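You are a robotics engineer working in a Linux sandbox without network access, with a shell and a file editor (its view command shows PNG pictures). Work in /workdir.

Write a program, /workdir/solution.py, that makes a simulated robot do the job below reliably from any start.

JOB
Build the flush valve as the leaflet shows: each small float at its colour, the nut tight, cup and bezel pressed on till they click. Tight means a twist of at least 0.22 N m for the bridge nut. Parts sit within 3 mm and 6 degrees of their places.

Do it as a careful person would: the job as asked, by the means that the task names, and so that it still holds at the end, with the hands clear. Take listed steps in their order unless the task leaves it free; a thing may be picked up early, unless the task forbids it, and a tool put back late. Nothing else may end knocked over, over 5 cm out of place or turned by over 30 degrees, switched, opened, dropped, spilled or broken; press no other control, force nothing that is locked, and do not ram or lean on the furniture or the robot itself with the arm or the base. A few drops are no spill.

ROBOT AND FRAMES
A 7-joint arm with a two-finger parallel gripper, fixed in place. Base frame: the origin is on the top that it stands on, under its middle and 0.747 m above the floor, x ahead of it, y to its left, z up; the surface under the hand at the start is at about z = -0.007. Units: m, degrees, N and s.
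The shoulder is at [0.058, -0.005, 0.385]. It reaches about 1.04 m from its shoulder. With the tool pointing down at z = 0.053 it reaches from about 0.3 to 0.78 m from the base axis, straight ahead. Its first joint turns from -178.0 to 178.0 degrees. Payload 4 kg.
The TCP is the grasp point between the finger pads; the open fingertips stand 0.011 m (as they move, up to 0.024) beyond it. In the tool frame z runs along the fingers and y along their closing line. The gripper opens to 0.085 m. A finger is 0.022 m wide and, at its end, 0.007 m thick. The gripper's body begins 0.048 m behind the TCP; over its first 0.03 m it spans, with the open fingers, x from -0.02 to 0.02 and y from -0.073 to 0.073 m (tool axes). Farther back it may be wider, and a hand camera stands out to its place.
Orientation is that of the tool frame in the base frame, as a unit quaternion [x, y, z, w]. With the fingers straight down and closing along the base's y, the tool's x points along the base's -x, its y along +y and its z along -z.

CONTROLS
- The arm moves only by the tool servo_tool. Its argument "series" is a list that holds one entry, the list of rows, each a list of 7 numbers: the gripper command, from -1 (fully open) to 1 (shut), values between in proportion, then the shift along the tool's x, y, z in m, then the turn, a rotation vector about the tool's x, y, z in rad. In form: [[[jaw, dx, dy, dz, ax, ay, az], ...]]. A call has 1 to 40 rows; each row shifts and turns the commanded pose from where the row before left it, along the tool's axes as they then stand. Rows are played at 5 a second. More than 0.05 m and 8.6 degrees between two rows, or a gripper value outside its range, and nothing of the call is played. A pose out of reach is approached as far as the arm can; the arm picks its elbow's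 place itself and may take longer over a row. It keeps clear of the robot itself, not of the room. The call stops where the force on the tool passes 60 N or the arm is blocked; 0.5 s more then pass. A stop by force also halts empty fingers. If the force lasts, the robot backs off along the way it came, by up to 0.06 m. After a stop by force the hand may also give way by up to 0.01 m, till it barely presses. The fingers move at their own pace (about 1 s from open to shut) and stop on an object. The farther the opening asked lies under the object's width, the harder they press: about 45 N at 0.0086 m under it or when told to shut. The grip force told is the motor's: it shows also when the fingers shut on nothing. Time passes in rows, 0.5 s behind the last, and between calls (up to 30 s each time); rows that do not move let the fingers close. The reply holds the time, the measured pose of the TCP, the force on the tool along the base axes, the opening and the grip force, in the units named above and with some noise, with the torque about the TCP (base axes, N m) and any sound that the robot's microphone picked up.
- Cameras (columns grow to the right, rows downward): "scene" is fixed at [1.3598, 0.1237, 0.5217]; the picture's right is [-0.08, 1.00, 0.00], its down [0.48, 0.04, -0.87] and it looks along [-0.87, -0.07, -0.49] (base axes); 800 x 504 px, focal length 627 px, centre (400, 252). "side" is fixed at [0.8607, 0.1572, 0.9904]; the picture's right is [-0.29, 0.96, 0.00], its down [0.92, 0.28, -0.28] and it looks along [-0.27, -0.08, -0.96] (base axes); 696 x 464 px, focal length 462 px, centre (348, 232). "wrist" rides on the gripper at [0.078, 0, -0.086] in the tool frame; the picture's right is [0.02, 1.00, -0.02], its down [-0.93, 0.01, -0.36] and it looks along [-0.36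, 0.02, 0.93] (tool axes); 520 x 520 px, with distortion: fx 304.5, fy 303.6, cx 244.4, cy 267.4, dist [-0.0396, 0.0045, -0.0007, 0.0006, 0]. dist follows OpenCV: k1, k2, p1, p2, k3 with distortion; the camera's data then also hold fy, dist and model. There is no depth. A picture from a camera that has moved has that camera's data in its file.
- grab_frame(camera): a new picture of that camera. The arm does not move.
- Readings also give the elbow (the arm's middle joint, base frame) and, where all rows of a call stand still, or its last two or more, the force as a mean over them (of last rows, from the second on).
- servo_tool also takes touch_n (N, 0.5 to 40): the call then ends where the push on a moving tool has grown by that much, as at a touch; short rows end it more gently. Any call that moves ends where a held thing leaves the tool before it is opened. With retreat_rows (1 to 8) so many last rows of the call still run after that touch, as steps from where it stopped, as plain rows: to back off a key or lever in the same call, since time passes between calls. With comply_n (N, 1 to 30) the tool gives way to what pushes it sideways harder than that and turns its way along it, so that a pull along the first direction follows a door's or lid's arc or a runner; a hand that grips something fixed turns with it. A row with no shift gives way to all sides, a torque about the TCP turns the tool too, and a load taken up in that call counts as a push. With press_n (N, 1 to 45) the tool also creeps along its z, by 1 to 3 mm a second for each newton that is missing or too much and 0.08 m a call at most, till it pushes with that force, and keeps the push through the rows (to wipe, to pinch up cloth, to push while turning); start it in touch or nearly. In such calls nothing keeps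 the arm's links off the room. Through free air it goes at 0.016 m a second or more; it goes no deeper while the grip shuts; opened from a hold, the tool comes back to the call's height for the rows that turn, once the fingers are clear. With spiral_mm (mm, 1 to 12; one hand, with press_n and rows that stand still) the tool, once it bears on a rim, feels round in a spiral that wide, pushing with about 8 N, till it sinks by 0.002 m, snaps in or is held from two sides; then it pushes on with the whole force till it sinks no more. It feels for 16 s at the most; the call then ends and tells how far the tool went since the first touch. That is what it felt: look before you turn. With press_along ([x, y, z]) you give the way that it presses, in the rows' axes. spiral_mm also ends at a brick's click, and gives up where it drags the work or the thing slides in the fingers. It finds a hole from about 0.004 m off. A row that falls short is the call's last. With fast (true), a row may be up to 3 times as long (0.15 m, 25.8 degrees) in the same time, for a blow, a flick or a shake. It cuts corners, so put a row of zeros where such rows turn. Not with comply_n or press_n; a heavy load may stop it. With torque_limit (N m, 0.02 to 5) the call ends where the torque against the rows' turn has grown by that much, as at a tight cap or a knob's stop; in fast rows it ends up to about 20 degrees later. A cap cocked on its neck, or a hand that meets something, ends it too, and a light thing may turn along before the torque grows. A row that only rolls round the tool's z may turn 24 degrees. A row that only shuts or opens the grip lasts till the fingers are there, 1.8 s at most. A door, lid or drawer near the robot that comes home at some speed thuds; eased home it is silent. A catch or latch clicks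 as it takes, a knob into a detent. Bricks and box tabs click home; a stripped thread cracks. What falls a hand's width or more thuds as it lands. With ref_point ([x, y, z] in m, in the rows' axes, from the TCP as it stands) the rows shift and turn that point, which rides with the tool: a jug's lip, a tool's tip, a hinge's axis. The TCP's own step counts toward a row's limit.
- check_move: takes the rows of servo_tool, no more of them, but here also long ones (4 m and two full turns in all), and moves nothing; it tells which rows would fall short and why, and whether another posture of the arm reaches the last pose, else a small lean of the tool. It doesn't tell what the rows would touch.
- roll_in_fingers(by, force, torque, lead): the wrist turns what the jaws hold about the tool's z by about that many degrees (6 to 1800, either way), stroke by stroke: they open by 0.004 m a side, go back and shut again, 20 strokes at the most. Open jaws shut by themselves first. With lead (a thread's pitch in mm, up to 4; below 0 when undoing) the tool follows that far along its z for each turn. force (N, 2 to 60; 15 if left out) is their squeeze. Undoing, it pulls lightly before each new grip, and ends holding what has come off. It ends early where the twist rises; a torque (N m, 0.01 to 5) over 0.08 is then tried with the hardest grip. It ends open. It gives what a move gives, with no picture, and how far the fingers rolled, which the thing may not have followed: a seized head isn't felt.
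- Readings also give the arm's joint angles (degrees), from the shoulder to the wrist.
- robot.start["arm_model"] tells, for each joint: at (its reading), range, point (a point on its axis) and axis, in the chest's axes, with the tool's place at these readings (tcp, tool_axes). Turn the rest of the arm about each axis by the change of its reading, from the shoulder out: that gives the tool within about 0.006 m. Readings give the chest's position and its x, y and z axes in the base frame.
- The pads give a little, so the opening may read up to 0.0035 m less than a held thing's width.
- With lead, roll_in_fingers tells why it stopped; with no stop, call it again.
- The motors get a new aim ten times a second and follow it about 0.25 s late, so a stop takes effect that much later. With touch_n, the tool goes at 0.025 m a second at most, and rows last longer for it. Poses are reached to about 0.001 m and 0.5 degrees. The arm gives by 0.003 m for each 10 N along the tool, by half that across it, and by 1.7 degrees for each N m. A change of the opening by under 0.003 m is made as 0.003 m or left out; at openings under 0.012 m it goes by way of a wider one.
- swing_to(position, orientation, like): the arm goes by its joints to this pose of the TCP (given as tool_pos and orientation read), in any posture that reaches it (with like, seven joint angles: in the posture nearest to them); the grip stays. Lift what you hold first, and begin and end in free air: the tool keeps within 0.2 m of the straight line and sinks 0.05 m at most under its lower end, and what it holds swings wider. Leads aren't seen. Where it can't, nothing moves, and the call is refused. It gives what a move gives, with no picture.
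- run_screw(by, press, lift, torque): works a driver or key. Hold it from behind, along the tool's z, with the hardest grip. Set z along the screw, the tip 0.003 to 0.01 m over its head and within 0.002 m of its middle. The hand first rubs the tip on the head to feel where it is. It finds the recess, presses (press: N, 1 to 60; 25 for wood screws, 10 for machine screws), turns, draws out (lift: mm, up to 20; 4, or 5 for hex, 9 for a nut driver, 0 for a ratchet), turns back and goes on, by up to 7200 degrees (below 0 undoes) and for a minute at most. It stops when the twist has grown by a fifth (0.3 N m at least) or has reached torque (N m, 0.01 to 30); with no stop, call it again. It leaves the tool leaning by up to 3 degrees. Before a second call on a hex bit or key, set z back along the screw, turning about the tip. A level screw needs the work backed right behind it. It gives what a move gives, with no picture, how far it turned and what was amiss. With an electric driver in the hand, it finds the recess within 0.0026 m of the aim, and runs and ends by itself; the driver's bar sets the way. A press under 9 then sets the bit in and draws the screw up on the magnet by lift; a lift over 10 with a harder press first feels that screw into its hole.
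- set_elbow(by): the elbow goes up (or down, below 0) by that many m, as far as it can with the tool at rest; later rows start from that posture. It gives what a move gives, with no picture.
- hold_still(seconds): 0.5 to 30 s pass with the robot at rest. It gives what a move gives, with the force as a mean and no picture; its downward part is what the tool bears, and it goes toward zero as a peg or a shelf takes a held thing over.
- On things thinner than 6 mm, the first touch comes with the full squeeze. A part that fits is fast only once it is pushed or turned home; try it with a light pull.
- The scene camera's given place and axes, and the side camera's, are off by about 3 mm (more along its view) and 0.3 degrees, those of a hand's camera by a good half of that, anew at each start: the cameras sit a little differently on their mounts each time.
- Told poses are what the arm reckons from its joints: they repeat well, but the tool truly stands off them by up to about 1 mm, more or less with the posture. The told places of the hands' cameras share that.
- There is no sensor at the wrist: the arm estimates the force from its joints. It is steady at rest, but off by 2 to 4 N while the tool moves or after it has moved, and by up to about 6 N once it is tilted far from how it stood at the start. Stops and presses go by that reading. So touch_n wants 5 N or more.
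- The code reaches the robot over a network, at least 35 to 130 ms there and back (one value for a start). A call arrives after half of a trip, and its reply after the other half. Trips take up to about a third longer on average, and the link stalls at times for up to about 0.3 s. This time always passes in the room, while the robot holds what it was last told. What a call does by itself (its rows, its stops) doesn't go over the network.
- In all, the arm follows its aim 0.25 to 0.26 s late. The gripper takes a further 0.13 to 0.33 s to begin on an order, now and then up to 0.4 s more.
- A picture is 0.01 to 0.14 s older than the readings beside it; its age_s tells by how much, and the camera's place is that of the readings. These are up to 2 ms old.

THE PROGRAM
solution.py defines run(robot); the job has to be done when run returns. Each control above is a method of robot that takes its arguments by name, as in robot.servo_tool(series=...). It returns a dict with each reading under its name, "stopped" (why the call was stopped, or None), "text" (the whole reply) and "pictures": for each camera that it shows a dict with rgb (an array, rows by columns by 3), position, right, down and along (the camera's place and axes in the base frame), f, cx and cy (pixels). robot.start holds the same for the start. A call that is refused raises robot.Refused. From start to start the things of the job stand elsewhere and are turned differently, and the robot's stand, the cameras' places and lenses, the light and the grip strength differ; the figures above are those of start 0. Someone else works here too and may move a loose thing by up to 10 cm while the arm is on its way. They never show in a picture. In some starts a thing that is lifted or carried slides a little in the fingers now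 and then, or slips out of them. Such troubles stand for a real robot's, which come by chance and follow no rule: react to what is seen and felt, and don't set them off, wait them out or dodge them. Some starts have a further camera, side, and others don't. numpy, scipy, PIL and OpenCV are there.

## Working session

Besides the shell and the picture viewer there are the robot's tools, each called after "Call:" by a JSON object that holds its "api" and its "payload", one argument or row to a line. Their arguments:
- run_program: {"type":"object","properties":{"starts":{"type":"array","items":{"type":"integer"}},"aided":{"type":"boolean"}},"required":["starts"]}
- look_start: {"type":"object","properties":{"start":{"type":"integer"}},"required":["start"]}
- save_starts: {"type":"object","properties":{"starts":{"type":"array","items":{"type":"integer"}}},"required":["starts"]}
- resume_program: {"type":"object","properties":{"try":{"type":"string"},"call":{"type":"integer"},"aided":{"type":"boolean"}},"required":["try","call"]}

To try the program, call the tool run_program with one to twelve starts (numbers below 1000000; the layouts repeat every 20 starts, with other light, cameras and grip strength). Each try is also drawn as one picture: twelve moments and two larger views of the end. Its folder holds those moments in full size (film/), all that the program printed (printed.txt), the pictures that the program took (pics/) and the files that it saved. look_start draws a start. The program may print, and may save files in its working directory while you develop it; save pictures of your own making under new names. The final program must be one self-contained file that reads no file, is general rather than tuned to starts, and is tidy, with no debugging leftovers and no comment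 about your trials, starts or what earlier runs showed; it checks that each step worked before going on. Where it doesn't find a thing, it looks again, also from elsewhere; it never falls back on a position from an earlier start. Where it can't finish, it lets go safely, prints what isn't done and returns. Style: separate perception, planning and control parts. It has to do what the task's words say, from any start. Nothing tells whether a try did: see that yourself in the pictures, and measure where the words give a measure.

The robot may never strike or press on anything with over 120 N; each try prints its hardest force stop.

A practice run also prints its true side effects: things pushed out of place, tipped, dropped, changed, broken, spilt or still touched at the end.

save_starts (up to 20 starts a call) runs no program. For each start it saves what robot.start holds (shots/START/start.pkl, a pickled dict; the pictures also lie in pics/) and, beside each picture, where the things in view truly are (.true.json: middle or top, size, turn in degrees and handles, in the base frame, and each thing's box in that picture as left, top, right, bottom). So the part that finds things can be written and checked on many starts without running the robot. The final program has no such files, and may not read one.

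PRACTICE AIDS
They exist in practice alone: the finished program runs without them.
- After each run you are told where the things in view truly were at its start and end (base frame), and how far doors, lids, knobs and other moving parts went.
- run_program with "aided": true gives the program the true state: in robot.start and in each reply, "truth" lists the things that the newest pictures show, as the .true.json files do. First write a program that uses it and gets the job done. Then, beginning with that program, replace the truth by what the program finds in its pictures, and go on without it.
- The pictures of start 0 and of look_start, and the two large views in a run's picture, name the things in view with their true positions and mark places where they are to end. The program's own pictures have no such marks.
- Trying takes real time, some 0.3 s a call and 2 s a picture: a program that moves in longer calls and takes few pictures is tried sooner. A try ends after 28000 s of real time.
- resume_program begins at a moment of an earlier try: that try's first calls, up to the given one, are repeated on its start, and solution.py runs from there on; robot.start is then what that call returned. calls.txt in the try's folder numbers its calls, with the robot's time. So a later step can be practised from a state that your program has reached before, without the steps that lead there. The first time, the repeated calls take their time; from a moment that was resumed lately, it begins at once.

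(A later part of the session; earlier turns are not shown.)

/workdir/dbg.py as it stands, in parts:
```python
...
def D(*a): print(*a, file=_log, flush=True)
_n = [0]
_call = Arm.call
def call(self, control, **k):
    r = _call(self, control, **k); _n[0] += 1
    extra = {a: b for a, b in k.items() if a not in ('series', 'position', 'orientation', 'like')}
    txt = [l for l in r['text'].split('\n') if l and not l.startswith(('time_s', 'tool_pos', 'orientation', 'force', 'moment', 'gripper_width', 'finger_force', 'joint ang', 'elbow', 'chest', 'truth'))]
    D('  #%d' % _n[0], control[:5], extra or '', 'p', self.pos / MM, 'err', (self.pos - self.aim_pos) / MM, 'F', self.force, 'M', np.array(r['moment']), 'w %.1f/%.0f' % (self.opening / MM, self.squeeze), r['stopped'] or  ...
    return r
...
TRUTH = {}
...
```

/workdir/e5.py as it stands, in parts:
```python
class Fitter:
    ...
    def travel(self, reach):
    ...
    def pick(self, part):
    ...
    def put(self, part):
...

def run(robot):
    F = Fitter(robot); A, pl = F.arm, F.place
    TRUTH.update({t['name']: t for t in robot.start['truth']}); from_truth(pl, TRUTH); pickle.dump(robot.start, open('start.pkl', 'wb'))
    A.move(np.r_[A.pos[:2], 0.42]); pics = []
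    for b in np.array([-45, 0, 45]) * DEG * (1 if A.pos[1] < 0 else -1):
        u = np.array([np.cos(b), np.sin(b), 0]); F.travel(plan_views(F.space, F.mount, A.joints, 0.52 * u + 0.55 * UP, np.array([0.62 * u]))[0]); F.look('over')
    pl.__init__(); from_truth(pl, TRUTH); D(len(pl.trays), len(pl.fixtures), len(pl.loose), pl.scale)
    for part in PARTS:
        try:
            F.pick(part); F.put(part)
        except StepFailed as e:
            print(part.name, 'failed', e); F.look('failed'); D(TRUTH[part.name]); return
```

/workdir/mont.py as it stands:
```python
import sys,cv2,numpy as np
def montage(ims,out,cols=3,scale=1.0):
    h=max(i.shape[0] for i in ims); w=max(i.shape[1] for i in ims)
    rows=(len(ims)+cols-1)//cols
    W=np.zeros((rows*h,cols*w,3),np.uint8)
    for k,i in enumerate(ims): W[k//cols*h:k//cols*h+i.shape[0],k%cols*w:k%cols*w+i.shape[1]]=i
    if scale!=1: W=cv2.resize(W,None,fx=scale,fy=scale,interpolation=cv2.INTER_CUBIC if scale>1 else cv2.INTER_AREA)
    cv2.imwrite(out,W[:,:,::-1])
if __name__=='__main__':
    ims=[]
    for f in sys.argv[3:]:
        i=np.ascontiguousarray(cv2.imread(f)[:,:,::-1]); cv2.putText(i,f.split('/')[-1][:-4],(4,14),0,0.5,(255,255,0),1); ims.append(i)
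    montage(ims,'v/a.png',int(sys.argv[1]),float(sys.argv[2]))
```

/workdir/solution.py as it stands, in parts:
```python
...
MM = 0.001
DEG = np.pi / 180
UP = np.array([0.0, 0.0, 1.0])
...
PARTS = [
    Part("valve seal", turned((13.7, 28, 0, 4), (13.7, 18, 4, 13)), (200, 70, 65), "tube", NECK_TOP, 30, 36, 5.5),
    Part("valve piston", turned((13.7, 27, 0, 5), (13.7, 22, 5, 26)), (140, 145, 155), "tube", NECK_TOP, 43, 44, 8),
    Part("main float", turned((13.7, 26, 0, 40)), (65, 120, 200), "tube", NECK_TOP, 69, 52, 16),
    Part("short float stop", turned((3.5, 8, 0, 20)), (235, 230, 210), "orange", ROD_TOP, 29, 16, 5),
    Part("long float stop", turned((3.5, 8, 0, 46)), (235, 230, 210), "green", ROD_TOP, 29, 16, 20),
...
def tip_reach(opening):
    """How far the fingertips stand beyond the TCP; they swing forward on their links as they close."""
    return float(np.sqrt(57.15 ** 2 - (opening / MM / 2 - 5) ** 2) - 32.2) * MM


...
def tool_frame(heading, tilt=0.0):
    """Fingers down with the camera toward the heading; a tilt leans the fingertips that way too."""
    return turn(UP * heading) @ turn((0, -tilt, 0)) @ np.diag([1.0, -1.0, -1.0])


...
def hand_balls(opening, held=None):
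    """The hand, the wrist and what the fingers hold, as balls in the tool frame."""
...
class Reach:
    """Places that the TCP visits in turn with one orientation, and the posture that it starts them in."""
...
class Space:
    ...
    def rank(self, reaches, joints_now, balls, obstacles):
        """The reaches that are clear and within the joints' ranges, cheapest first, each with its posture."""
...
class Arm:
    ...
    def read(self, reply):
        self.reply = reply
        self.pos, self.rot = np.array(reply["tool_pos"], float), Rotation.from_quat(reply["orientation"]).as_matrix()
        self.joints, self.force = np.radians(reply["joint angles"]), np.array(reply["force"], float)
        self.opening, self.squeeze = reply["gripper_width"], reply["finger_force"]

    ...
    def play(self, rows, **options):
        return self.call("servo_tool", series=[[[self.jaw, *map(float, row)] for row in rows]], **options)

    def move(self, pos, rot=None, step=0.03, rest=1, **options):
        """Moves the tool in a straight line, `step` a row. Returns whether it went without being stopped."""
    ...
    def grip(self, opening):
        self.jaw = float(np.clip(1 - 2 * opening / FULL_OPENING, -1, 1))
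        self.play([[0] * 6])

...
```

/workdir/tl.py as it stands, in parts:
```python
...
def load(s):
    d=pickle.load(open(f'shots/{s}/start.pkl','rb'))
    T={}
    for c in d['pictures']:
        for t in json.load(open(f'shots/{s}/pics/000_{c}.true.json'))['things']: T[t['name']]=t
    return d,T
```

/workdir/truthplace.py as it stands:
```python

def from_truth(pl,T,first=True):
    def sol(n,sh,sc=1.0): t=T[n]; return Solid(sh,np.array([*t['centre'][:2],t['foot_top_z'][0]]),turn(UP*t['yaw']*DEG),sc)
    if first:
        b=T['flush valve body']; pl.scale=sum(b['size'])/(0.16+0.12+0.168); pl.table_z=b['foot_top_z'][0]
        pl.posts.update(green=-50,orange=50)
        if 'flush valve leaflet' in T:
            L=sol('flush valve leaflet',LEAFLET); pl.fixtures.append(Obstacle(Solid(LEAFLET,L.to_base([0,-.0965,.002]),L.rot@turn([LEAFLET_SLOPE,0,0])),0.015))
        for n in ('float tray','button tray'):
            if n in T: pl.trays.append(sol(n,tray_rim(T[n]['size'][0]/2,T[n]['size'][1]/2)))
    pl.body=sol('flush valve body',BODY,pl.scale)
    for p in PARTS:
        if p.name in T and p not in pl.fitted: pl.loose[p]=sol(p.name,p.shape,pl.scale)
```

```bash
cd /workdir && tail -14 runs/006_start0/log.txt | cut -c1-330; echo; sed -n '14,200p' runs/006_start1/log.txt | cut -c1-260; tail -3 runs/006_start1/calls.txt
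```

```text
fit [ 0.4   0.93 -1.78 -0.  ] [0.07 0.07 0.34 0.  ] sup 0.82
  #18 servo  p [ 850.4 -125.1   41.5] err [ 0.18 -0.13 -0.28] F [1.2 0.5 2.3] M [-0.05  0.35  0.22] w 47.1/0  joints allow a turn about the tool's z of: [260.0, -160.0]
  #19 servo {'touch_n': 10} p [ 849.9 -124.9   24.6] err [-0.32  0.07 -0.3 ] F [ 0.9 -0.8  4.1] M [0.18 0.52 0.31] w 47.1/0  joints allow a turn about the tool's z of: [260.0, -160.0]
  #20 servo  p [ 850.  -124.9   24.9] err [-0.53  0.14 -0.3 ] F [ 0.8 -0.7  4.1] M [0.17 0.51 0.31] w 47.1/0  joints allow a turn about the tool's z of: [260.0, -160.0]
  #21 servo  p [ 851.1 -124.5   28.1] err [0.57 0.54 2.9 ] F [0.  1.4 6.6] M [0.09 0.59 0.16] w 31.9/7  mean force: [-0.06, 0.46, 5.26] | joints allow a turn about the tool's z of: [260.0, -160.0]
width 31.9 nominal 34.9
  #22 picture wrist shut valve seal
shut fit [ 0.75 -0.38  0.    0.  ] [0.13 0.14 0.1  0.  ] sup 0.41
held [-15.34   0.97  31.12] planned [-12.79   0.    28.95]
   in hand [-0.13 -0.21  1.54] [-1.27 -0.23] sd [0.1  0.12 0.5 ] [0.88 0.77] sup 0.43
   in hand [-0.08  0.1   0.  ] [ 0. -0.] sd [0.1  0.12 0.1 ] [0.1 0.1] sup 0.45
  #23 servo  p [ 850.3 -125.1  104.3] err [-0.23 -0.06 -0.9 ] F [ 1.2 -0.5  3.5] M [0.05 0.54 0.18] w 31.3/3  joints allow a turn about the tool's z of: [260.0, -160.0]
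  #24 picture wrist failed
{'name': 'valve seal', 'centre': [0.857, -0.123, 0.079], 'size': [0.054, 0.054, 0.013], 'yaw': 144.0, 'tilt': 2, 'foot_top_z': [0.071, 0.088]}

  #12 swing  p [711.2 177.1 333.7] err [ 371.48 -160.82 -115.05] F [ 0.3 -1.6  0.5] M [0.28 0.04 0.2 ] w 45.2/0  
  #13 swing  p [ 835.9 -280.1  114.6] err [ 124.15 -456.48 -219.  ] F [-0.1 -0.2  1.3] M [0.15 0.03 0.03] w 45.2/0  
  #14 servo  p [ 835.6 -280.   114.2] err [0.54 0.72 0.03] F [ 0.  -0.4  1.4] M [0.18 0.05 0.03] w 45.2/0  mean force: [-0.07, -0.34, 1.35] | joints allow a turn about the tool's z of: [200.0, -200.0]
  #15 picture wrist hover valve seal
  #16 servo  p [ 835.1 -280.    48.5] err [ 0.04  0.72 -0.27] F [-0.8 -0.5  0.4] M [ 0.15 -0.14  0.06] w 45.2/0  joints allow a turn about the tool's z of: [200.0, -210.0]
  #17 picture wrist low valve seal
fit [-1.02  0.09 -1.79 -0.  ] [0.07 0.06 0.31 0.  ] sup 0.83
  #18 servo  p [ 835.  -280.    48.5] err [ 0.96  0.63 -0.27] F [-0.8 -0.5  0.3] M [ 0.15 -0.15  0.05] w 45.2/0  joints allow a turn about the tool's z of: [200.0, -210.0]
  #19 servo {'touch_n': 10} p [ 834.3 -280.8   32.6] err [ 0.26 -0.17  0.22] F [-0.9 -0.6  1.7] M [ 0.21 -0.05  0.1 ] w 45.2/0  joints allow a turn about the tool's z of: [200.0, -210.0]
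  #20 servo  p [ 835.3 -281.1   35.3] err [ 1.26 -0.47  2.92] F [-1.1 -0.8  3.9] M [ 0.15 -0.06  0.06] w 29.3/3  mean force: [-1.12, -0.63, 2.8] | joints allow a turn about the tool's z of: [200.0, -210.0]
width 29.3 nominal 33.5
  #21 picture wrist shut valve seal
shut fit [ 1.13 -0.4   0.    0.  ] [0.1  0.13 0.1  0.  ] sup 0.39
held [-11.35   0.05  33.05] planned [-10.07   0.    30.17]
   in hand [-0.14 -0.35  0.77] [-1.74 -0.18] sd [0.1  0.15 0.44] [0.78 0.82] sup 0.42
   in hand [-0.02 -0.    0.  ] [-0. -0.] sd [0.08 0.13 0.1 ] [0.1 0.1] sup 0.41
  #22 servo  p [ 835. -280.  113.] err [0.96 0.63 0.62] F [-2.3 -1.   0. ] M [ 0.22 -0.17  0.19] w 28.7/3  joints allow a turn about the tool's z of: [200.0, -200.0]
  #23 swing  p [555.2 -53.5 209.3] err [-278.84  227.13   96.92] F [ 1.6 -2.   0. ] M [ 0.23  0.03 -0.15] w 28.7/2  
  #24 servo  p [555.1 -53.6 209. ] err [ 0.35  0.93 -0.42] F [ 1.8 -2.   0. ] M [ 0.24  0.05 -0.15] w 28.7/2  mean force: [1.65, -1.94, -0.04] | joints allow a turn about the tool's z of: [140.0, -320.0]
  #25 picture wrist sight valve seal
   in hand [ 0.04 -0.34  0.7 ] [ 1.67 -0.33] sd [0.08 0.14 0.52] [0.81 0.84] sup 0.45
   in hand [-0.04 -0.36  0.  ] [ 0.01 -0.  ] sd [0.09 0.12 0.1 ] [0.1 0.1] sup 0.44
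  #26 servo  p [475. -60. 209.] err [ 0.04  0.32 -0.22] F [ 0.7 -0.6 -0.1] M [0.21 0.16 0.01] w 28.7/2  joints allow a turn about the tool's z of: [150.0, -330.0]
  #27 picture wrist sight valve seal
   in hand [ 0.05 -0.36  0.7 ] [ 1.89 -0.29] sd [0.08 0.14 0.52] [0.79 0.83] sup 0.44
   in hand [-0.06 -0.35  0.  ] [ 0. -0.] sd [0.09 0.12 0.1 ] [0.1 0.1] sup 0.42
body fit [-0.61  0.3  -1.03] [0.02 0.01 0.46] sd [0.18 0.17 0.54] sup 0.80
body fit [-0.32  0.47 -1.99] [-0.04 -0.03  0.41] sd [0.19 0.16 0.5 ] sup 0.80
body fit [-0.46  0.5  -1.36] [0.   0.04 0.57] sd [0.1  0.09 0.28] sup 0.78
  #28 servo  p [ 518.4 -106.2  209. ] err [ 0.45  0.6  -0.22] F [ 0.6 -0.4  0.9] M [0.03 0.03 0.02] w 28.7/2  joints allow a turn about the tool's z of: [150.0, -320.0]
  #29 servo  p [ 517.9 -105.8  196.7] err [-0.05  1.   -0.4 ] F [ 0.8 -0.8  2.6] M [0.39 0.02 0.02] w 28.7/2  joints allow a turn about the tool's z of: [150.0, -320.0]
  #30 servo  p [ 517.7 -106.7  193.5] err [-0.25  0.1  -0.6 ] F [ 1.1 -1.   2.1] M [ 0.24  0.16 -0.02] w 28.7/2  joints allow a turn about the tool's z of: [150.0, -320.0]
  #31 servo  p [ 518.  -106.5  191.1] err [-0.21  0.4   0.  ] F [ 0.9 -0.9  2.1] M [0.31 0.08 0.04] w 28.7/2  joints allow a turn about the tool's z of: [150.0, -320.0]
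  #32 servo  p [ 518.  -106.3  190.4] err [-0.16  0.89 -0.4 ] F [ 1.  -0.9  1.7] M [0.24 0.11 0.07] w 28.7/1  joints allow a turn about the tool's z of: [150.0, -320.0]
  #33 servo  p [ 518.  -106.3  190.4] err [-0.12  1.39 -0.1 ] F [ 0.9 -0.9  1.7] M [0.24 0.1  0.07] w 28.7/1  joints allow a turn about the tool's z of: [150.0, -320.0]
  #34 servo  p [ 518.5 -107.4  190.1] err [ 0.43  0.79 -0.1 ] F [0.7 0.  1.7] M [0.17 0.05 0.01] w 28.7/2  joints allow a turn about the tool's z of: [150.0, -320.0]
  #35 picture wrist over valve seal
   in hand [-0.03 -0.5   0.33] [ 0.82 -0.03] sd [0.1  0.14 0.52] [1.   0.83] sup 0.40
   in hand [-0.09 -0.39  0.  ] [ 0. -0.] sd [0.09 0.12 0.1 ] [0.1 0.1] sup 0.38
over err [ 0.55 -0.6  -1.  ] slide 33
  #36 servo {'touch_n': 7} p [ 518.3 -108.   136.2] err [0. 0. 0.] F [ 0.6 -0.8  0.7] M [ 0.2  -0.03  0.06] w 29.6/5 stopped in row 20: the force on the tool changed by as much as was asked; the commanded pose now lies on the row's line, as far along as the to
lowered False part at [  1.34   0.17 112.03]
  #37 picture wrist down valve seal
   in hand [1.42 0.1  0.54] [-6.07 -0.26] sd [0.15 0.15 0.42] [1.14 0.84] sup 0.33
   in hand [0.06 0.09 0.  ] [0. 0.] sd [0.13 0.15 0.1 ] [0.1 0.1] sup 0.14
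  #38 servo {'press_n': 8, 'spiral_mm': 3, 'press_along': [np.float64(-0.5014619853821449), np.float64(-0.00044369207769798247), np.float64(0.8651795653816252)]} p [ 517.6 -107.3  134. ] err [0. 0. 0.] F [9.5 1.9 8.7] M [ 0.27 -0.12  0.08] w 31.3/12  mean forc
spiral [  0.47   0.06 109.66]
  #39 servo {'touch_n': 7} p [ 517.6 -107.3  133.8] err [0. 0. 0.] F [1.2 0.  1.9] M [ 0.24  0.1  -0.02] w 31.3/11 stopped in row 3: the force on the tool changed by as much as was asked; the commanded pose now lies on the row's line, as far along as the tool 
lowered False part at [  0.69   0.23 109.49]
  #40 servo  p [ 517.6 -107.3  133.8] err [0. 0. 0.] F [ 0.9 -0.3  2.4] M [ 0.25  0.11 -0.04] w 42.0/0  mean force: [1.03, -0.1, 2.35] | joints allow a turn about the tool's z of: [140.0, -330.0]
  #41 picture wrist open valve seal
{'name': 'valve seal', 'centre': [0.519, -0.114, 0.034], 'size': [0.052, 0.052, 0.012], 'yaw': 61.0, 'tilt': 0, 'foot_top_z': [0.028, 0.041]}
  #42 servo  p [ 517.8 -107.8  210.9] err [ 0.2 -0.5 -0.2] F [ 0.9  0.  -0.3] M [-0.03  0.11 -0.17] w 42.0/0  joints allow a turn about the tool's z of: [140.0, -320.0]
  #43 picture wrist after valve seal
{'name': 'valve seal', 'centre': [0.519, -0.114, 0.034], 'size': [0.052, 0.052, 0.012], 'yaw': 61.0, 'tilt': 0, 'foot_top_z': [0.028, 0.041]}
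pick valve piston tilt 30
  #44 servo  p [ 517.7 -107.8  210.7] err [ 0.1 -0.5 -0.4] F [ 0.7  0.1 -0.4] M [-0.04  0.08 -0.16] w 52.8/0  mean force: [0.69, -0.02, -0.41] | joints allow a turn about the tool's z of: [140.0, -320.0]
  #45 servo  p [ 517.6 -107.4  238.7] err [-0.   -0.44 -0.29] F [ 0.9 -0.9  0.4] M [ 0.12  0.17 -0.08] w 52.8/0  joints allow a turn about the tool's z of: [150.0, -320.0]
  #46 swing  p [ 750.6 -211.1  239. ] err [ 233.   -104.14    0.01] F [-0.3  0.3  1.7] M [0.08 0.01 0.04] w 52.8/0  
  #47 servo  p [ 750.4 -211.   115.4] err [ 0.2   0.47 -0.3 ] F [0.4 0.5 0.7] M [ 0.09 -0.03  0.02] w 52.8/0  joints allow a turn about the tool's z of: [170.0, -260.0]
  #48 picture wrist hover valve piston
  #49 servo  p [ 750.7 -211.5   60. ] err [ 0.5  -0.03  0.09] F [-0.7 -1.4  1. ] M [ 0.22 -0.05  0.07] w 52.8/0  joints allow a turn about the tool's z of: [170.0, -270.0]
  #50 picture wrist low valve piston
fit [-1.08  0.63 -0.4  -0.  ] [0.06 0.06 0.32 0.  ] sup 0.84
  #51 servo  p [ 749.7 -210.9   59.5] err [ 0.58 -0.05 -0.41] F [-0.4 -2.   0.1] M [ 0.25 -0.11  0.1 ] w 52.8/0  joints allow a turn about the tool's z of: [170.0, -270.0]
  #52 servo {'touch_n': 10} p [ 749.3 -210.2   35.1] err [ 0.18  0.65 -0.21] F [-1.7 -0.7  2. ] M [ 0.28 -0.1   0.27] w 52.8/0  joints allow a turn about the tool's z of: [170.0, -270.0]
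  #53 servo  p [ 748.8 -211.3   35.4] err [-0.14  0.19 -0.12] F [-1.3 -0.5  1.7] M [0.26 0.01 0.25] w 52.8/0  joints allow a turn about the tool's z of: [170.0, -270.0]
  #54 servo  p [ 748.8 -211.2   35.3] err [-0.14  0.29 -0.22] F [-1.5 -0.5  1.6] M [ 0.26 -0.02  0.27] w 39.7/19  mean force: [-1.4, -0.53, 1.62] | joints allow a turn about the tool's z of: [170.0, -270.0]
width 39.7 nominal 41.0
  #55 picture wrist shut valve piston
shut fit [-0.2  -0.49 -0.03 -0.  ] [0.06 0.06 0.1  0.  ] sup 0.75
held [-11.01  -0.01  31.56] planned [-11.24   0.    31.28]
   in hand [ 0.09  0.02 -0.49] [-0.1   0.23] sd [0.07 0.08 0.29] [0.42 0.43] sup 0.77
   in hand [ 0.01  0.   -0.03] [-0.01  0.  ] sd [0.06 0.07 0.09] [0.1 0.1] sup 0.76
  #56 servo  p [ 748.9 -211.3  115.4] err [-0.04  0.19 -0.12] F [-1.1 -0.5 -0.1] M [ 0.17 -0.21  0.05] w 39.7/19  joints allow a turn about the tool's z of: [170.0, -260.0]
  #57 swing  p [553.6 -53.8 206.6] err [-195.34  157.69   91.08] F [ 0.6 -0.6  0. ] M [0.22 0.01 0.08] w 39.7/19  
  #58 servo  p [553.7 -53.9 206.4] err [-0.17  0.28 -0.09] F [ 0.4 -0.5  0. ] M [0.2  0.   0.09] w 39.7/20  mean force: [0.42, -0.61, 0.01] | joints allow a turn about the tool's z of: [140.0, -320.0]
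  #59 picture wrist sight valve piston
   in hand [ 0.31 -0.   -0.93] [-1.13  0.24] sd [0.07 0.07 0.29] [0.29 0.34] sup 0.83
   in hand [ 0.13  0.02 -0.  ] [-0.02  0.  ] sd [0.06 0.08 0.1 ] [0.1 0.1] sup 0.79
  #60 servo  p [474.1 -59.5 206.1] err [-0.03  1.13 -0.41] F [ 1.2 -2.2  0. ] M [ 0.27 -0.01 -0.04] w 39.7/19  joints allow a turn about the tool's z of: [150.0, -330.0]
  #61 picture wrist sight valve piston
   in hand [ 0.32 -0.   -0.91] [-1.15  0.18] sd [0.07 0.07 0.29] [0.29 0.33] sup 0.86
   in hand [ 0.1   0.   -0.01] [-0.01  0.  ] sd [0.06 0.07 0.1 ] [0.1 0.1] sup 0.80
body fit [-0.38 -0.17 -0.13] [0.1  0.02 0.  ] sd [0.19 0.19 0.58] sup 0.82
body fit [ 0.39 -0.21 -0.88] [-0.03  0.01 -0.16] sd [0.19 0.16 0.51] sup 0.85
body fit [-0.07  0.11  0.66] [ 0.09  0.02 -0.01] sd [0.1  0.08 0.26] sup 0.75
  #62 servo  p [ 518.2 -106.6  205.8] err [ 0.24  0.53 -0.71] F [ 1.6 -0.1  1.3] M [ 0.1   0.14 -0.07] w 39.7/18  joints allow a turn about the tool's z of: [150.0, -320.0]
  #63 servo  p [ 518.1 -106.9  196.3] err [0.14 0.23 0.  ] F [1.4 0.  1.9] M [0.17 0.14 0.  ] w 39.7/19  joints allow a turn about the tool's z of: [150.0, -320.0]
  #64 servo  p [ 518.1 -106.9  193.2] err [ 0.14  0.23 -0.1 ] F [1.9 0.1 2. ] M [ 0.13  0.27 -0.07] w 39.7/19  joints allow a turn about the tool's z of: [150.0, -320.0]
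  #65 servo  p [ 517.8 -107.1  190.1] err [-0.02  0.26 -0.2 ] F [ 1.9 -0.4  1.6] M [ 0.12  0.22 -0.09] w 39.7/19  joints allow a turn about the tool's z of: [150.0, -320.0]
  #66 picture wrist over valve piston
   in hand [ 0.29 -0.01 -0.87] [-1.08  0.26] sd [0.07 0.07 0.32] [0.32 0.36] sup 0.78
   in hand [ 0.12 -0.01 -0.  ] [-0.01  0.  ] sd [0.06 0.08 0.1 ] [0.1 0.1] sup 0.71
over err [-0.16  0.03 -0.2 ] slide 25
  #67 servo {'touch_n': 7} p [ 517.9 -107.    94. ] err [ 0.08  0.36 -1.98] F [ 0.3 -1.1  2.2] M [ 0.33  0.01 -0.04] w 39.7/19  joints allow a turn about the tool's z of: [140.0, -330.0]
lowered True part at [-0.1   0.06 67.55]
  #68 picture wrist down valve piston
   in hand [ 0.16  0.   -0.13] [-0.18  0.06] sd [0.11 0.15 1.18] [0.49 0.67] sup 0.33
   in hand [ 0.13  0.   -0.  ] [-0.  0.] sd [0.07 0.11 0.1 ] [0.1 0.1] sup 0.34
  #69 servo  p [ 517.9 -107.    94.1] err [ 0.08  0.36 -1.88] F [ 0.4 -1.3  2.4] M [ 0.34  0.01 -0.04] w 48.7/0  mean force: [0.33, -1.2, 2.34] | joints allow a turn about the tool's z of: [140.0, -330.0]
  #70 picture wrist open valve piston
{'name': 'valve piston', 'centre': [0.519, -0.113, 0.053], 'size': [0.05, 0.05, 0.024], 'yaw': 169.0, 'tilt': 0, 'foot_top_z': [0.04, 0.065]}
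  #71 servo  p [ 518.3 -107.   209. ] err [ 0.48  0.36 -1.3 ] F [ 0.3 -0.7  0.2] M [ 0.14 -0.08  0.04] w 48.7/0  joints allow a turn about the tool's z of: [150.0, -320.0]
  #72 picture wrist after valve piston
{'name': 'valve piston', 'centre': [0.519, -0.113, 0.053], 'size': [0.05, 0.05, 0.024], 'yaw': 169.0, 'tilt': 0, 'foot_top_z': [0.04, 0.065]}
pick main float tilt 30
  #73 servo  p [ 518.1 -107.   208.7] err [ 0.28  0.36 -1.6 ] F [ 0.3 -0.7  0.3] M [ 0.14 -0.08  0.04] w 60.9/0  mean force: [0.3, -0.7, 0.35] | joints allow a turn about the tool's z of: [150.0, -320.0]
  #74 swing  p [602.3   1.2 197. ] err [ 84.48 108.56 -13.3 ] F [ 0.2 -1.3 -0.3] M [ 0.3  -0.03  0.13] w 60.9/0  
  #75 swing  p [344.2 144.3 188.3] err [-258.19  143.39   -8.69] F [ 0.8 -0.8 -0.6] M [0.3  0.08 0.06] w 60.9/0  
  #76 servo  p [345.4 145.2 122.8] err [1.02 0.33 0.68] F [ 0.7 -1.7  1. ] M [0.19 0.11 0.01] w 60.9/0  joints allow a turn about the tool's z of: [170.0, -240.0]
  #77 picture wrist hover main float
  #78 servo  p [344.3 144.9  71.8] err [-0.08  0.03  0.44] F [ 0.7 -1.5  0.5] M [0.3  0.04 0.03] w 60.9/0  joints allow a turn about the tool's z of: [180.0, -240.0]
  #79 picture wrist low main float
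fit [ 0.11 -0.09 -1.03 -0.  ] [0.09 0.09 0.38 0.  ] sup 0.75
  #80 servo  p [344.4 145.1  71.8] err [-0.09  0.32  0.44] F [ 1.  -1.4  0.8] M [0.26 0.04 0.06] w 60.9/0  joints allow a turn about the tool's z of: [180.0, -240.0]
  #81 servo {'touch_n': 10} p [345.1 145.4  41.4] err [0.61 0.62 0.3 ] F [ 0.6 -0.7  2.6] M [ 0.13 -0.06 -0.02] w 60.9/0  joints allow a turn about the tool's z of: [180.0, -240.0]
  #82 servo  p [344.5 144.5  41. ] err [0.63 0.35 0.2 ] F [ 0.6 -0.6  2.3] M [ 0.1   0.01 -0.06] w 60.9/0  joints allow a turn about the tool's z of: [180.0, -240.0]
  #83 servo  p [344.5 144.5  41.1] err [0.63 0.35 0.3 ] F [ 0.6 -0.6  2.5] M [ 0.08  0.02 -0.05] w 46.7/18  mean force: [0.68, -0.53, 2.55] | joints allow a turn about the tool's z of: [180.0, -240.0]
width 46.7 nominal 48.4
  #84 picture wrist shut main float
shut fit [-0.5  -0.07 -0.02 -0.  ] [0.06 0.06 0.09 0.  ] sup 0.78
held [-14.43   0.13  36.95] planned [-14.96   0.    36.54]
   in hand [ 0.14 -0.   -0.33] [-0.4   0.05] sd [0.1  0.09 0.26] [0.3 0.3] sup 0.81
   in hand [ 0.   -0.   -0.02] [-0.01  0.  ] sd [0.06 0.06 0.09] [0.1 0.1] sup 0.78
  #85 servo  p [344.5 144.9 120.6] err [ 0.63  0.75 -0.2 ] F [-0.5 -0.8 -0.5] M [ 0.18 -0.25  0.  ] w 46.7/19  joints allow a turn about the tool's z of: [170.0, -240.0]
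  #86 servo  p [344.3 145.  139.2] err [0.11 0.56 0.2 ] F [-0.3 -0.9 -0.3] M [ 0.22 -0.04  0.03] w 46.7/18  joints allow a turn about the tool's z of: [170.0, -240.0]
  #87 picture wrist failed
{'name': 'main float', 'centre': [0.343, 0.151, 0.119], 'size': [0.048, 0.048, 0.037], 'yaw': 180.0, 'tilt': 0, 'foot_top_z': [0.101, 0.138]}
85 144.5 s servo_tool
86 145.8 s servo_tool
87 145.9 s grab_frame
```

```bash
cd /workdir && cd runs/006_start1/pics && ls | head -50 | tr '\n' ' '; cd /workdir; python3 mont.py 3 1 $(for n in 017 021 025 027 035 037; do echo runs/006_start1/pics/${n}_wrist.png; done)
```

```text
000_scene.json 000_scene.png 000_side.json 000_side.png 000_wrist.json 000_wrist.png 005_wrist.json 005_wrist.png 009_wrist.json 009_wrist.png 012_wrist.json 012_wrist.png 019_wrist.json 019_wrist.png 021_wrist.json 021_wrist.png 026_wrist.json 026_wrist.png 031_wrist.json 031_wrist.png 033_wrist.json 033_wrist.png 043_wrist.json 043_wrist.png 045_wrist.json 045_wrist.png 050_wrist.json 050_wrist.png 052_wrist.json 052_wrist.png 059_wrist.json 059_wrist.png 061_wrist.json 061_wrist.png 067_wrist.json 067_wrist.png 072_wrist.json 072_wrist.png 074_wrist.json 074_wrist.png 080_wrist.json 080_wrist.png 083_wrist.json 083_wrist.png 085_wrist.json 085_wrist.png 087_wrist.json 087_wrist.png 094_wrist.json 094_wrist.png [ WARN:0@0.006] global loadsave.cpp:275 findDecoder imread_('runs/006_start1/pics/017_wrist.png'): can't open/read file: check file path/integrity
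Traceback (most recent call last):
  File "/workdir/mont.py", line 12, in <module>
    i=np.ascontiguousarray(cv2.imread(f)[:,:,::-1]); cv2.putText(i,f.split('/')[-1][:-4],(4,14),0,0.5,(255,255,0),1); ims.append(i)
                           ~~~~~~~~~~~~~^^^^^^^^^^
TypeError: 'NoneType' object is not subscriptable
```

View /workdir/v/a.png

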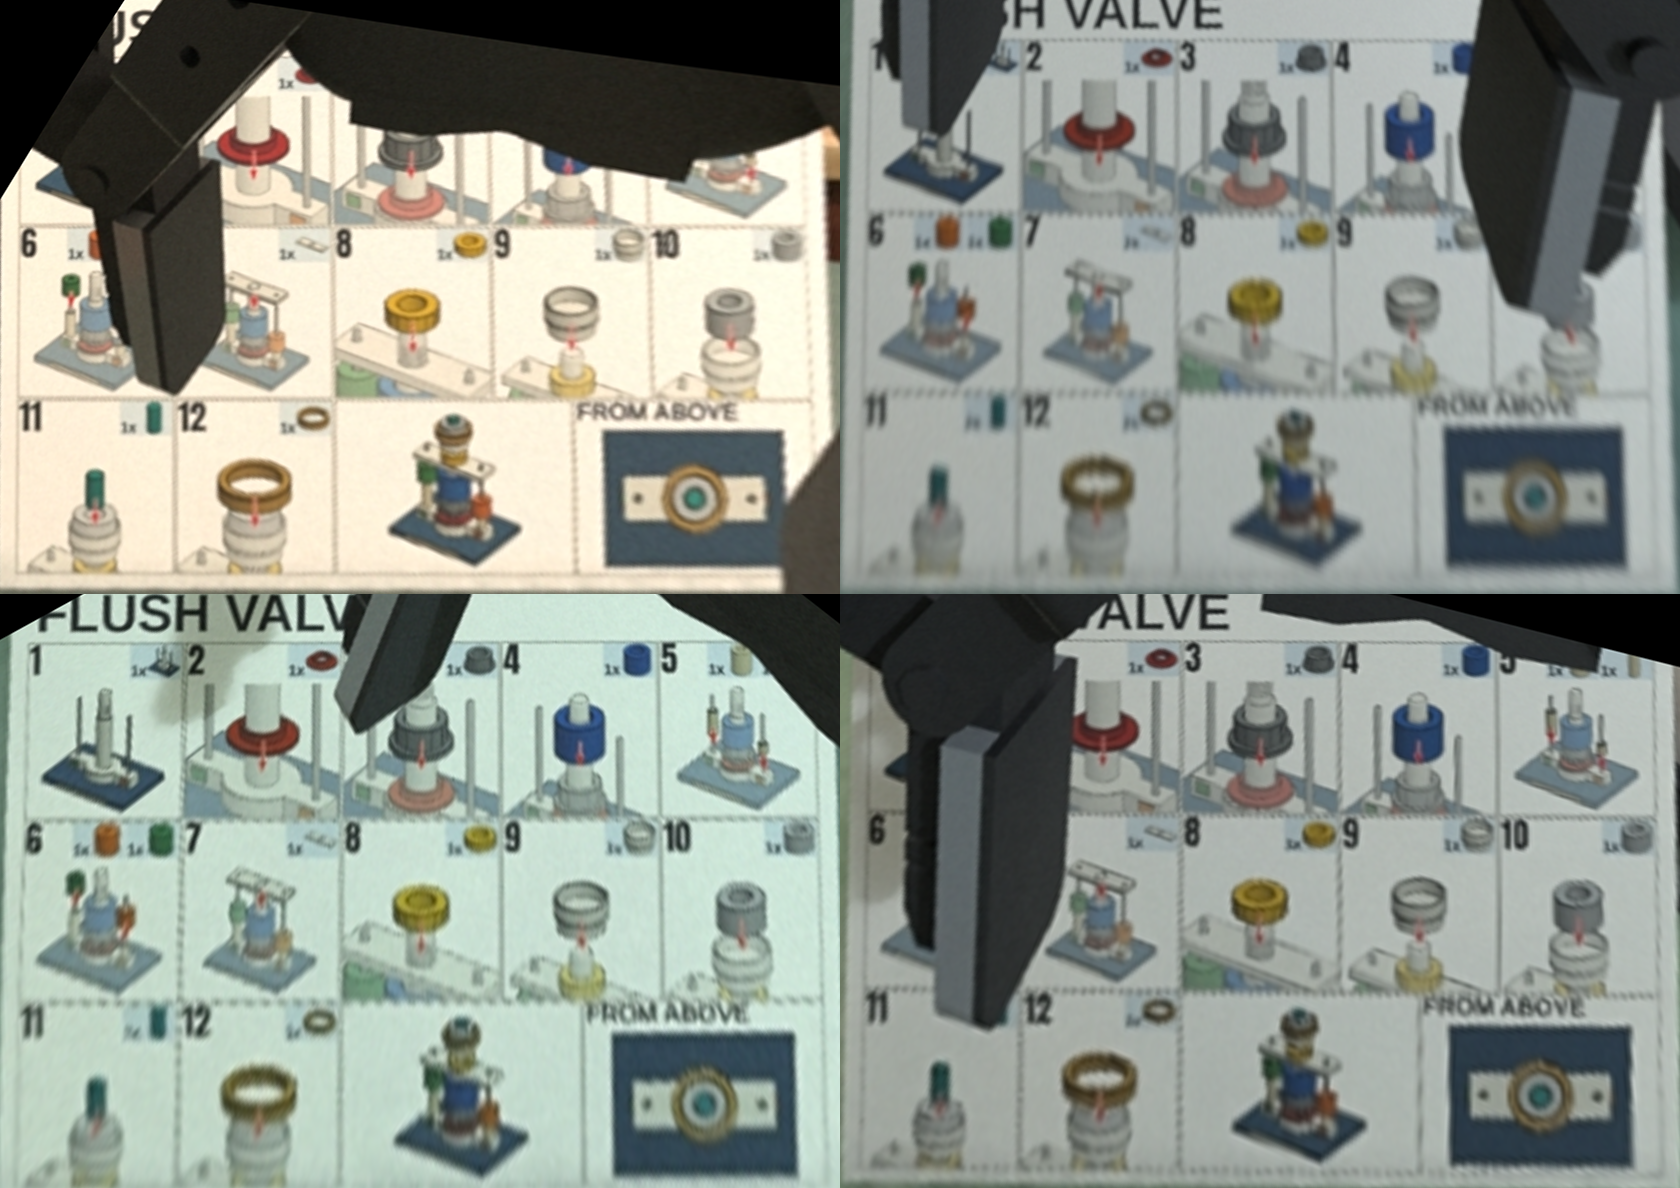

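```bash
cd /workdir && cat > pv.py <<'E'
import sys,pickle,glob,cv2,numpy as np,mont
def pics(run):
    out={}
    with open(glob.glob(f'/workdir/runs/{run}')[0]+'/pics.pkl','rb') as f:
        while True:
            try: r=pickle.load(f); out[r[0]]=r
            except EOFError: return out
if __name__=='__main__':
    # pv.py run cols scale n|tag ...
    P=pics(sys.argv[1]); ims=[]
    for a in sys.argv[4:]:
        for n in ([int(a)] if a.isdigit() else [k for k in P if a in P[k][5]]):
            i=np.ascontiguousarray(P[n][2]['rgb']).copy(); cv2.putText(i,f'{n} {P[n][5]}',(4,16),0,0.6,(255,255,0),2); ims.append(i)
    mont.montage(ims,'v/a.png',int(sys.argv[2]),float(sys.argv[3]))
E
python3 pv.py 006_start1 3 0.9 17 21 25 27 35 37
```

```text
(no output)
```

View /workdir/v/a.png

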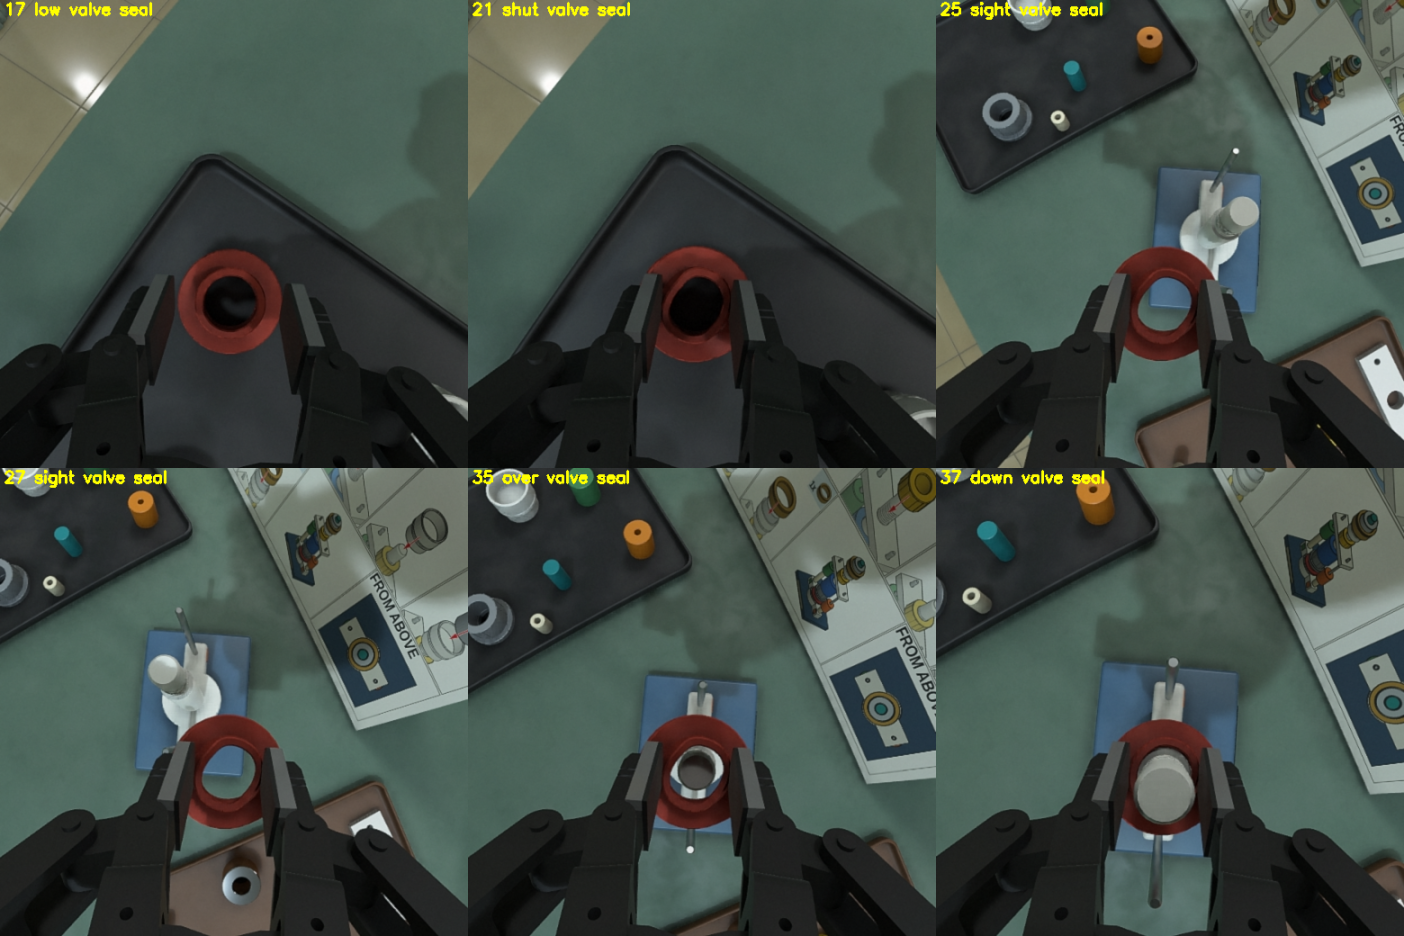

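```bash
cd /workdir && python3 - <<'E'
s=open('dbg.py').read()
s=s.replace("    r = _call(self, control, **k); _n[0] += 1\n","""    try: r = _call(self, control, **k); _n[0] += 1
    except self.robot.Refused as e: D('  REFUSED', control, e); raise
""").replace("'chest', 'truth'))","'chest', 'truth', 'joints allow', 'mean force'))")
open('dbg.py','w').write(s)
s=open('e5.py').read()
s=s[:s.index('def run(')]
s+='''
def run(robot):
    F = Fitter(robot); A, pl = F.arm, F.place
    TRUTH.update({t['name']: t for t in robot.start['truth']}); from_truth(pl, TRUTH); pickle.dump(robot.start, open('start.pkl', 'wb'))
    def go(pos, rot): F.travel(F.space.rank([Reach(np.array([pos]), rot)], A.joints, hand_balls(A.opening), [])[0])
    spot = np.array([0.62, 0.0, 0.0])
    for w, tilt in ((85, 0), (56, 0), (34, 0), (16, 0), (34, 30), (34, 45)):
        A.grip(w * MM); rot = tool_frame(0, tilt * DEG); drop = -(rot @ (-0.011, 0, tip_reach(A.opening)))[2]
        go(spot + UP * (drop + 0.015), rot); A.move(spot + UP * (drop - 0.01), step=1 * MM, touch_n=6); A.call('hold_still', seconds=0.5)
        print(w, tilt, 'tip z %.1f' % ((A.pos[2] - drop) / MM), A.force); A.move(A.pos + 0.03 * UP)
    rng = np.random.default_rng(0); res = {}
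    def note(k, p): res.setdefault(k, []).append((A.pos - p) / MM)
    for i in range(10):
        p = spot + (rng.uniform(-.08, .04), rng.uniform(0.02, .1), 0.2); rot = tool_frame(rng.uniform(-1.5, 1.5), rng.choice([0, 30]) * DEG)
        go(p + (0.03, -0.03, 0.03), rot); A.move(p + 0.015 * UP); A.move(p); note('plain', p)
        A.play([[0] * 6] * 8); note('wait', p)
        A.move(p + 0.01 * UP); A.move(p, step=1 * MM); note('slow', p)
        e = (A.pos - p) * (1, 1, 0); A.move(p - e + 0.01 * UP); A.move(p - e, step=1 * MM); note('again', p)
        A.move(p - e - 0.004 * UP, step=1 * MM, touch_n=7); note('again+touch', p - 0.004 * UP)
        A.move(p + 0.01 * UP); A.move(p)
        n = 18; a = np.arange(1, n + 1) * 2 * np.pi / 5; r = np.linspace(1.8, 0.3, n) * MM
        off = np.vstack([[0, 0, 0], np.c_[r * np.cos(a), r * np.sin(a), 0 * a], [0, 0, 0]])
        A.play([[*(d @ A.aim_rot), 0, 0, 0] for d in np.diff(off, axis=0)]); note('circle', p)
        for k in range(1, 5): A.move(p - k * 0.002 * UP, step=1 * MM); note('circle+%d' % (2 * k), p - k * 0.002 * UP)
    for k, v in res.items(): v = np.array(v); print(k, np.hypot(v[:, 0], v[:, 1]), 'rms', np.sqrt((v ** 2).mean(0)))
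    try: F.pick(PARTS[2]); F.put(PARTS[2])
    except StepFailed as e: print(e)
'''
open('e6.py','w').write(s)
E
cat src/*.py truthplace.py dbg.py e6.py > solution.py
```

```text
(no output)
```

Call:
{"api": "run_program", "payload": {
  "starts": [1],
  "aided": true
}}

```text
start 1: the program ran to its end; ended at 434 s after 221 calls; force stops 0; side effects: flush float is still touched; picture: runs/007_start1/film.png
truly, at the start (base frame, m): flush valve body middle [0.519, -0.114, 0.077], turned -86.0 degrees; valve seal middle [0.841, -0.283, 0.009], turned 129.0 degrees; valve piston middle [0.754, -0.216, 0.015], turned -155.0 degrees; main float middle [0.343, 0.15, 0.022], turned 180.0 degrees; long float stop middle [0.513, 0.128, 0.024], turned 69.0 degrees; half flush float middle [0.683, -0.377, 0.016], turned 127.0 degrees; short float stop middle [0.693, -0.218, 0.012], turned -29.0 degrees; full flush float middle [0.611, -0.321, 0.016], turned 121.0 degrees; valve bridge middle [0.292, 0.029, 0.007], turned -56.0 degrees; ring button middle [0.445, 0.057, 0.015], turned 107.0 degrees; centre button middle [0.685, -0.269, 0.019], turned -165.0 degrees; bridge nut middle [0.367, 0.064, 0.009], turned -109.0 degrees; button cup middle [0.755, -0.353, 0.017], turned -2.0 degrees; button bezel middle [0.419, 0.208, 0.01], turned -131.0 degrees; flush valve leaflet middle [0.372, -0.338, 0.131], turned 122.0 degrees; float tray middle [0.735, -0.301, 0.005], turned 129.0 degrees
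truly, at the end (base frame, m): flush valve body middle [0.513, -0.191, 0.077], turned -84.0 degrees; valve seal middle [0.841, -0.283, 0.009], turned 129.0 degrees; valve piston middle [0.754, -0.216, 0.015], turned -155.0 degrees; main float middle [0.342, 0.152, 0.12], turned 180.0 degrees; long float stop middle [0.513, 0.128, 0.024], turned 69.0 degrees; half flush float middle [0.683, -0.377, 0.016], turned 127.0 degrees; short float stop middle [0.693, -0.218, 0.012], turned -29.0 degrees; full flush float middle [0.611, -0.321, 0.016], turned 121.0 degrees; valve bridge middle [0.292, 0.029, 0.007], turned -56.0 degrees; ring button middle [0.445, 0.057, 0.015], turned 107.0 degrees; centre button middle [0.685, -0.269, 0.019], turned -165.0 degrees; bridge nut middle [0.367, 0.064, 0.009], turned -109.0 degrees; button cup middle [0.755, -0.353, 0.017], turned -2.0 degrees; button bezel middle [0.419, 0.208, 0.01], turned -131.0 degrees; button tray middle [0.383, 0.109, 0.005], turned 121.0 degrees
85 0 tip z -1.4 [-0.8 -1.   1.1]
56 0 tip z -1.8 [ 1.2 -0.5  1.5]
34 0 tip z -1.8 [-0.9 -1.9  2.2]
16 0 tip z -2.0 [ 0.1 -3.1  2.3]
34 30 tip z -1.8 [ 0.2 -0.8  2.3]
34 45 tip z -1.6 [-2.3 -0.6  3.3]
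plain [0.09 0.42 0.46 0.67 0.22 0.32 0.73 0.37 0.15 0.43] rms [0.37 0.23 0.3 ]
wait [0.16 0.42 0.4  0.53 0.17 0.27 0.63 0.37 0.21 0.41] rms [0.34 0.18 0.19]
slow [0.4  0.42 0.32 0.25 0.29 0.32 0.37 0.13 0.47 0.75] rms [0.25 0.32 0.27]
again [0.58 0.32 0.39 0.87 0.15 0.8  0.32 0.18 0.76 1.  ] rms [0.35 0.5  0.48]
again+touch [0.86 0.29 0.17 0.61 0.21 0.89 0.27 0.48 0.25 0.93] rms [0.35 0.46 0.63]
circle [0.26 0.32 0.49 0.69 0.36 0.42 0.35 0.72 0.88 0.72] rms [0.42 0.37 0.52]
circle+2 [0.36 0.6  0.3  0.71 0.35 0.5  0.44 0.5  0.57 0.54] rms [0.34 0.37 0.64]
circle+4 [0.48 0.02 0.18 0.81 0.6  0.63 0.4  0.67 0.64 0.21] rms [0.34 0.4  0.59]
circle+6 [0.79 0.31 0.39 0.52 0.65 0.13 0.17 0.31 0.48 0.49] rms [0.35 0.31 0.49]
circle+8 [0.67 0.18 0.32 0.23 0.35 0.11 0.42 0.48 0.57 0.26] rms [0.34 0.2  0.45]
swing failed
```

```bash
cd /workdir && grep -B3 REFUSED runs/007_start1/log.txt | cut -c1-600; grep -m3 "stopped" runs/007_start1/log.txt
```

```text
   in hand [-0.   -0.01  0.02] [-0.  0.] sd [0.06 0.07 0.09] [0.1 0.1] sup 0.82
  #219 servo  p [344.4 145.5 120. ] err [-0.22  1.29 -0.3 ] F [ 0.2 -0.3 -0.4] M [ 0.19  0.05 -0.06] w 46.7/19  
  #220 servo  p [343.3 145.9 138.6] err [-0.45  0.46 -0.4 ] F [ 0.8 -1.3 -0.4] M [ 0.42  0.16 -0.04] w 46.7/19  
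  REFUSED swing_to it found no way there; nothing moved
  #4 servo {'touch_n': 6} p [619.9  -0.2   9.4] err [0. 0. 0.] F [-0.9 -1.1  1.1] M [ 0.24 -0.15  0.05] w 85.3/0 stopped in row 20: the force on the tool changed by as much as was asked; the commanded pose now lies on the row's line, as far along as the tool got stopped in row 20: the force on the tool changed by as much as was asked; the commanded pose now lies on the row's line, as far along as the tool got
  #10 servo {'touch_n': 6} p [619.9  -0.4  18.3] err [0. 0. 0.] F [ 1.  -0.3  1.7] M [0.14 0.19 0.06] w 56.3/0 stopped in row 20: the force on the tool changed by as much as was asked; the commanded pose now lies on the row's line, as far along as the tool got stopped in row 20: the force on the tool changed by as much as was asked; the commanded pose now lies on the row's line, as far along as the tool got
  #16 servo {'touch_n': 6} p [619.9  -0.3  21.8] err [0. 0. 0.] F [-1.1 -1.9  2.6] M [ 0.26 -0.08  0.08] w 34.5/0 stopped in row 21: the force on the tool changed by as much as was asked; the commanded pose now lies on the row's line, as far along as the tool got stopped in row 21: the force on the tool changed by as much as was asked; the commanded pose now lies on the row's line, as far along as the tool got
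```

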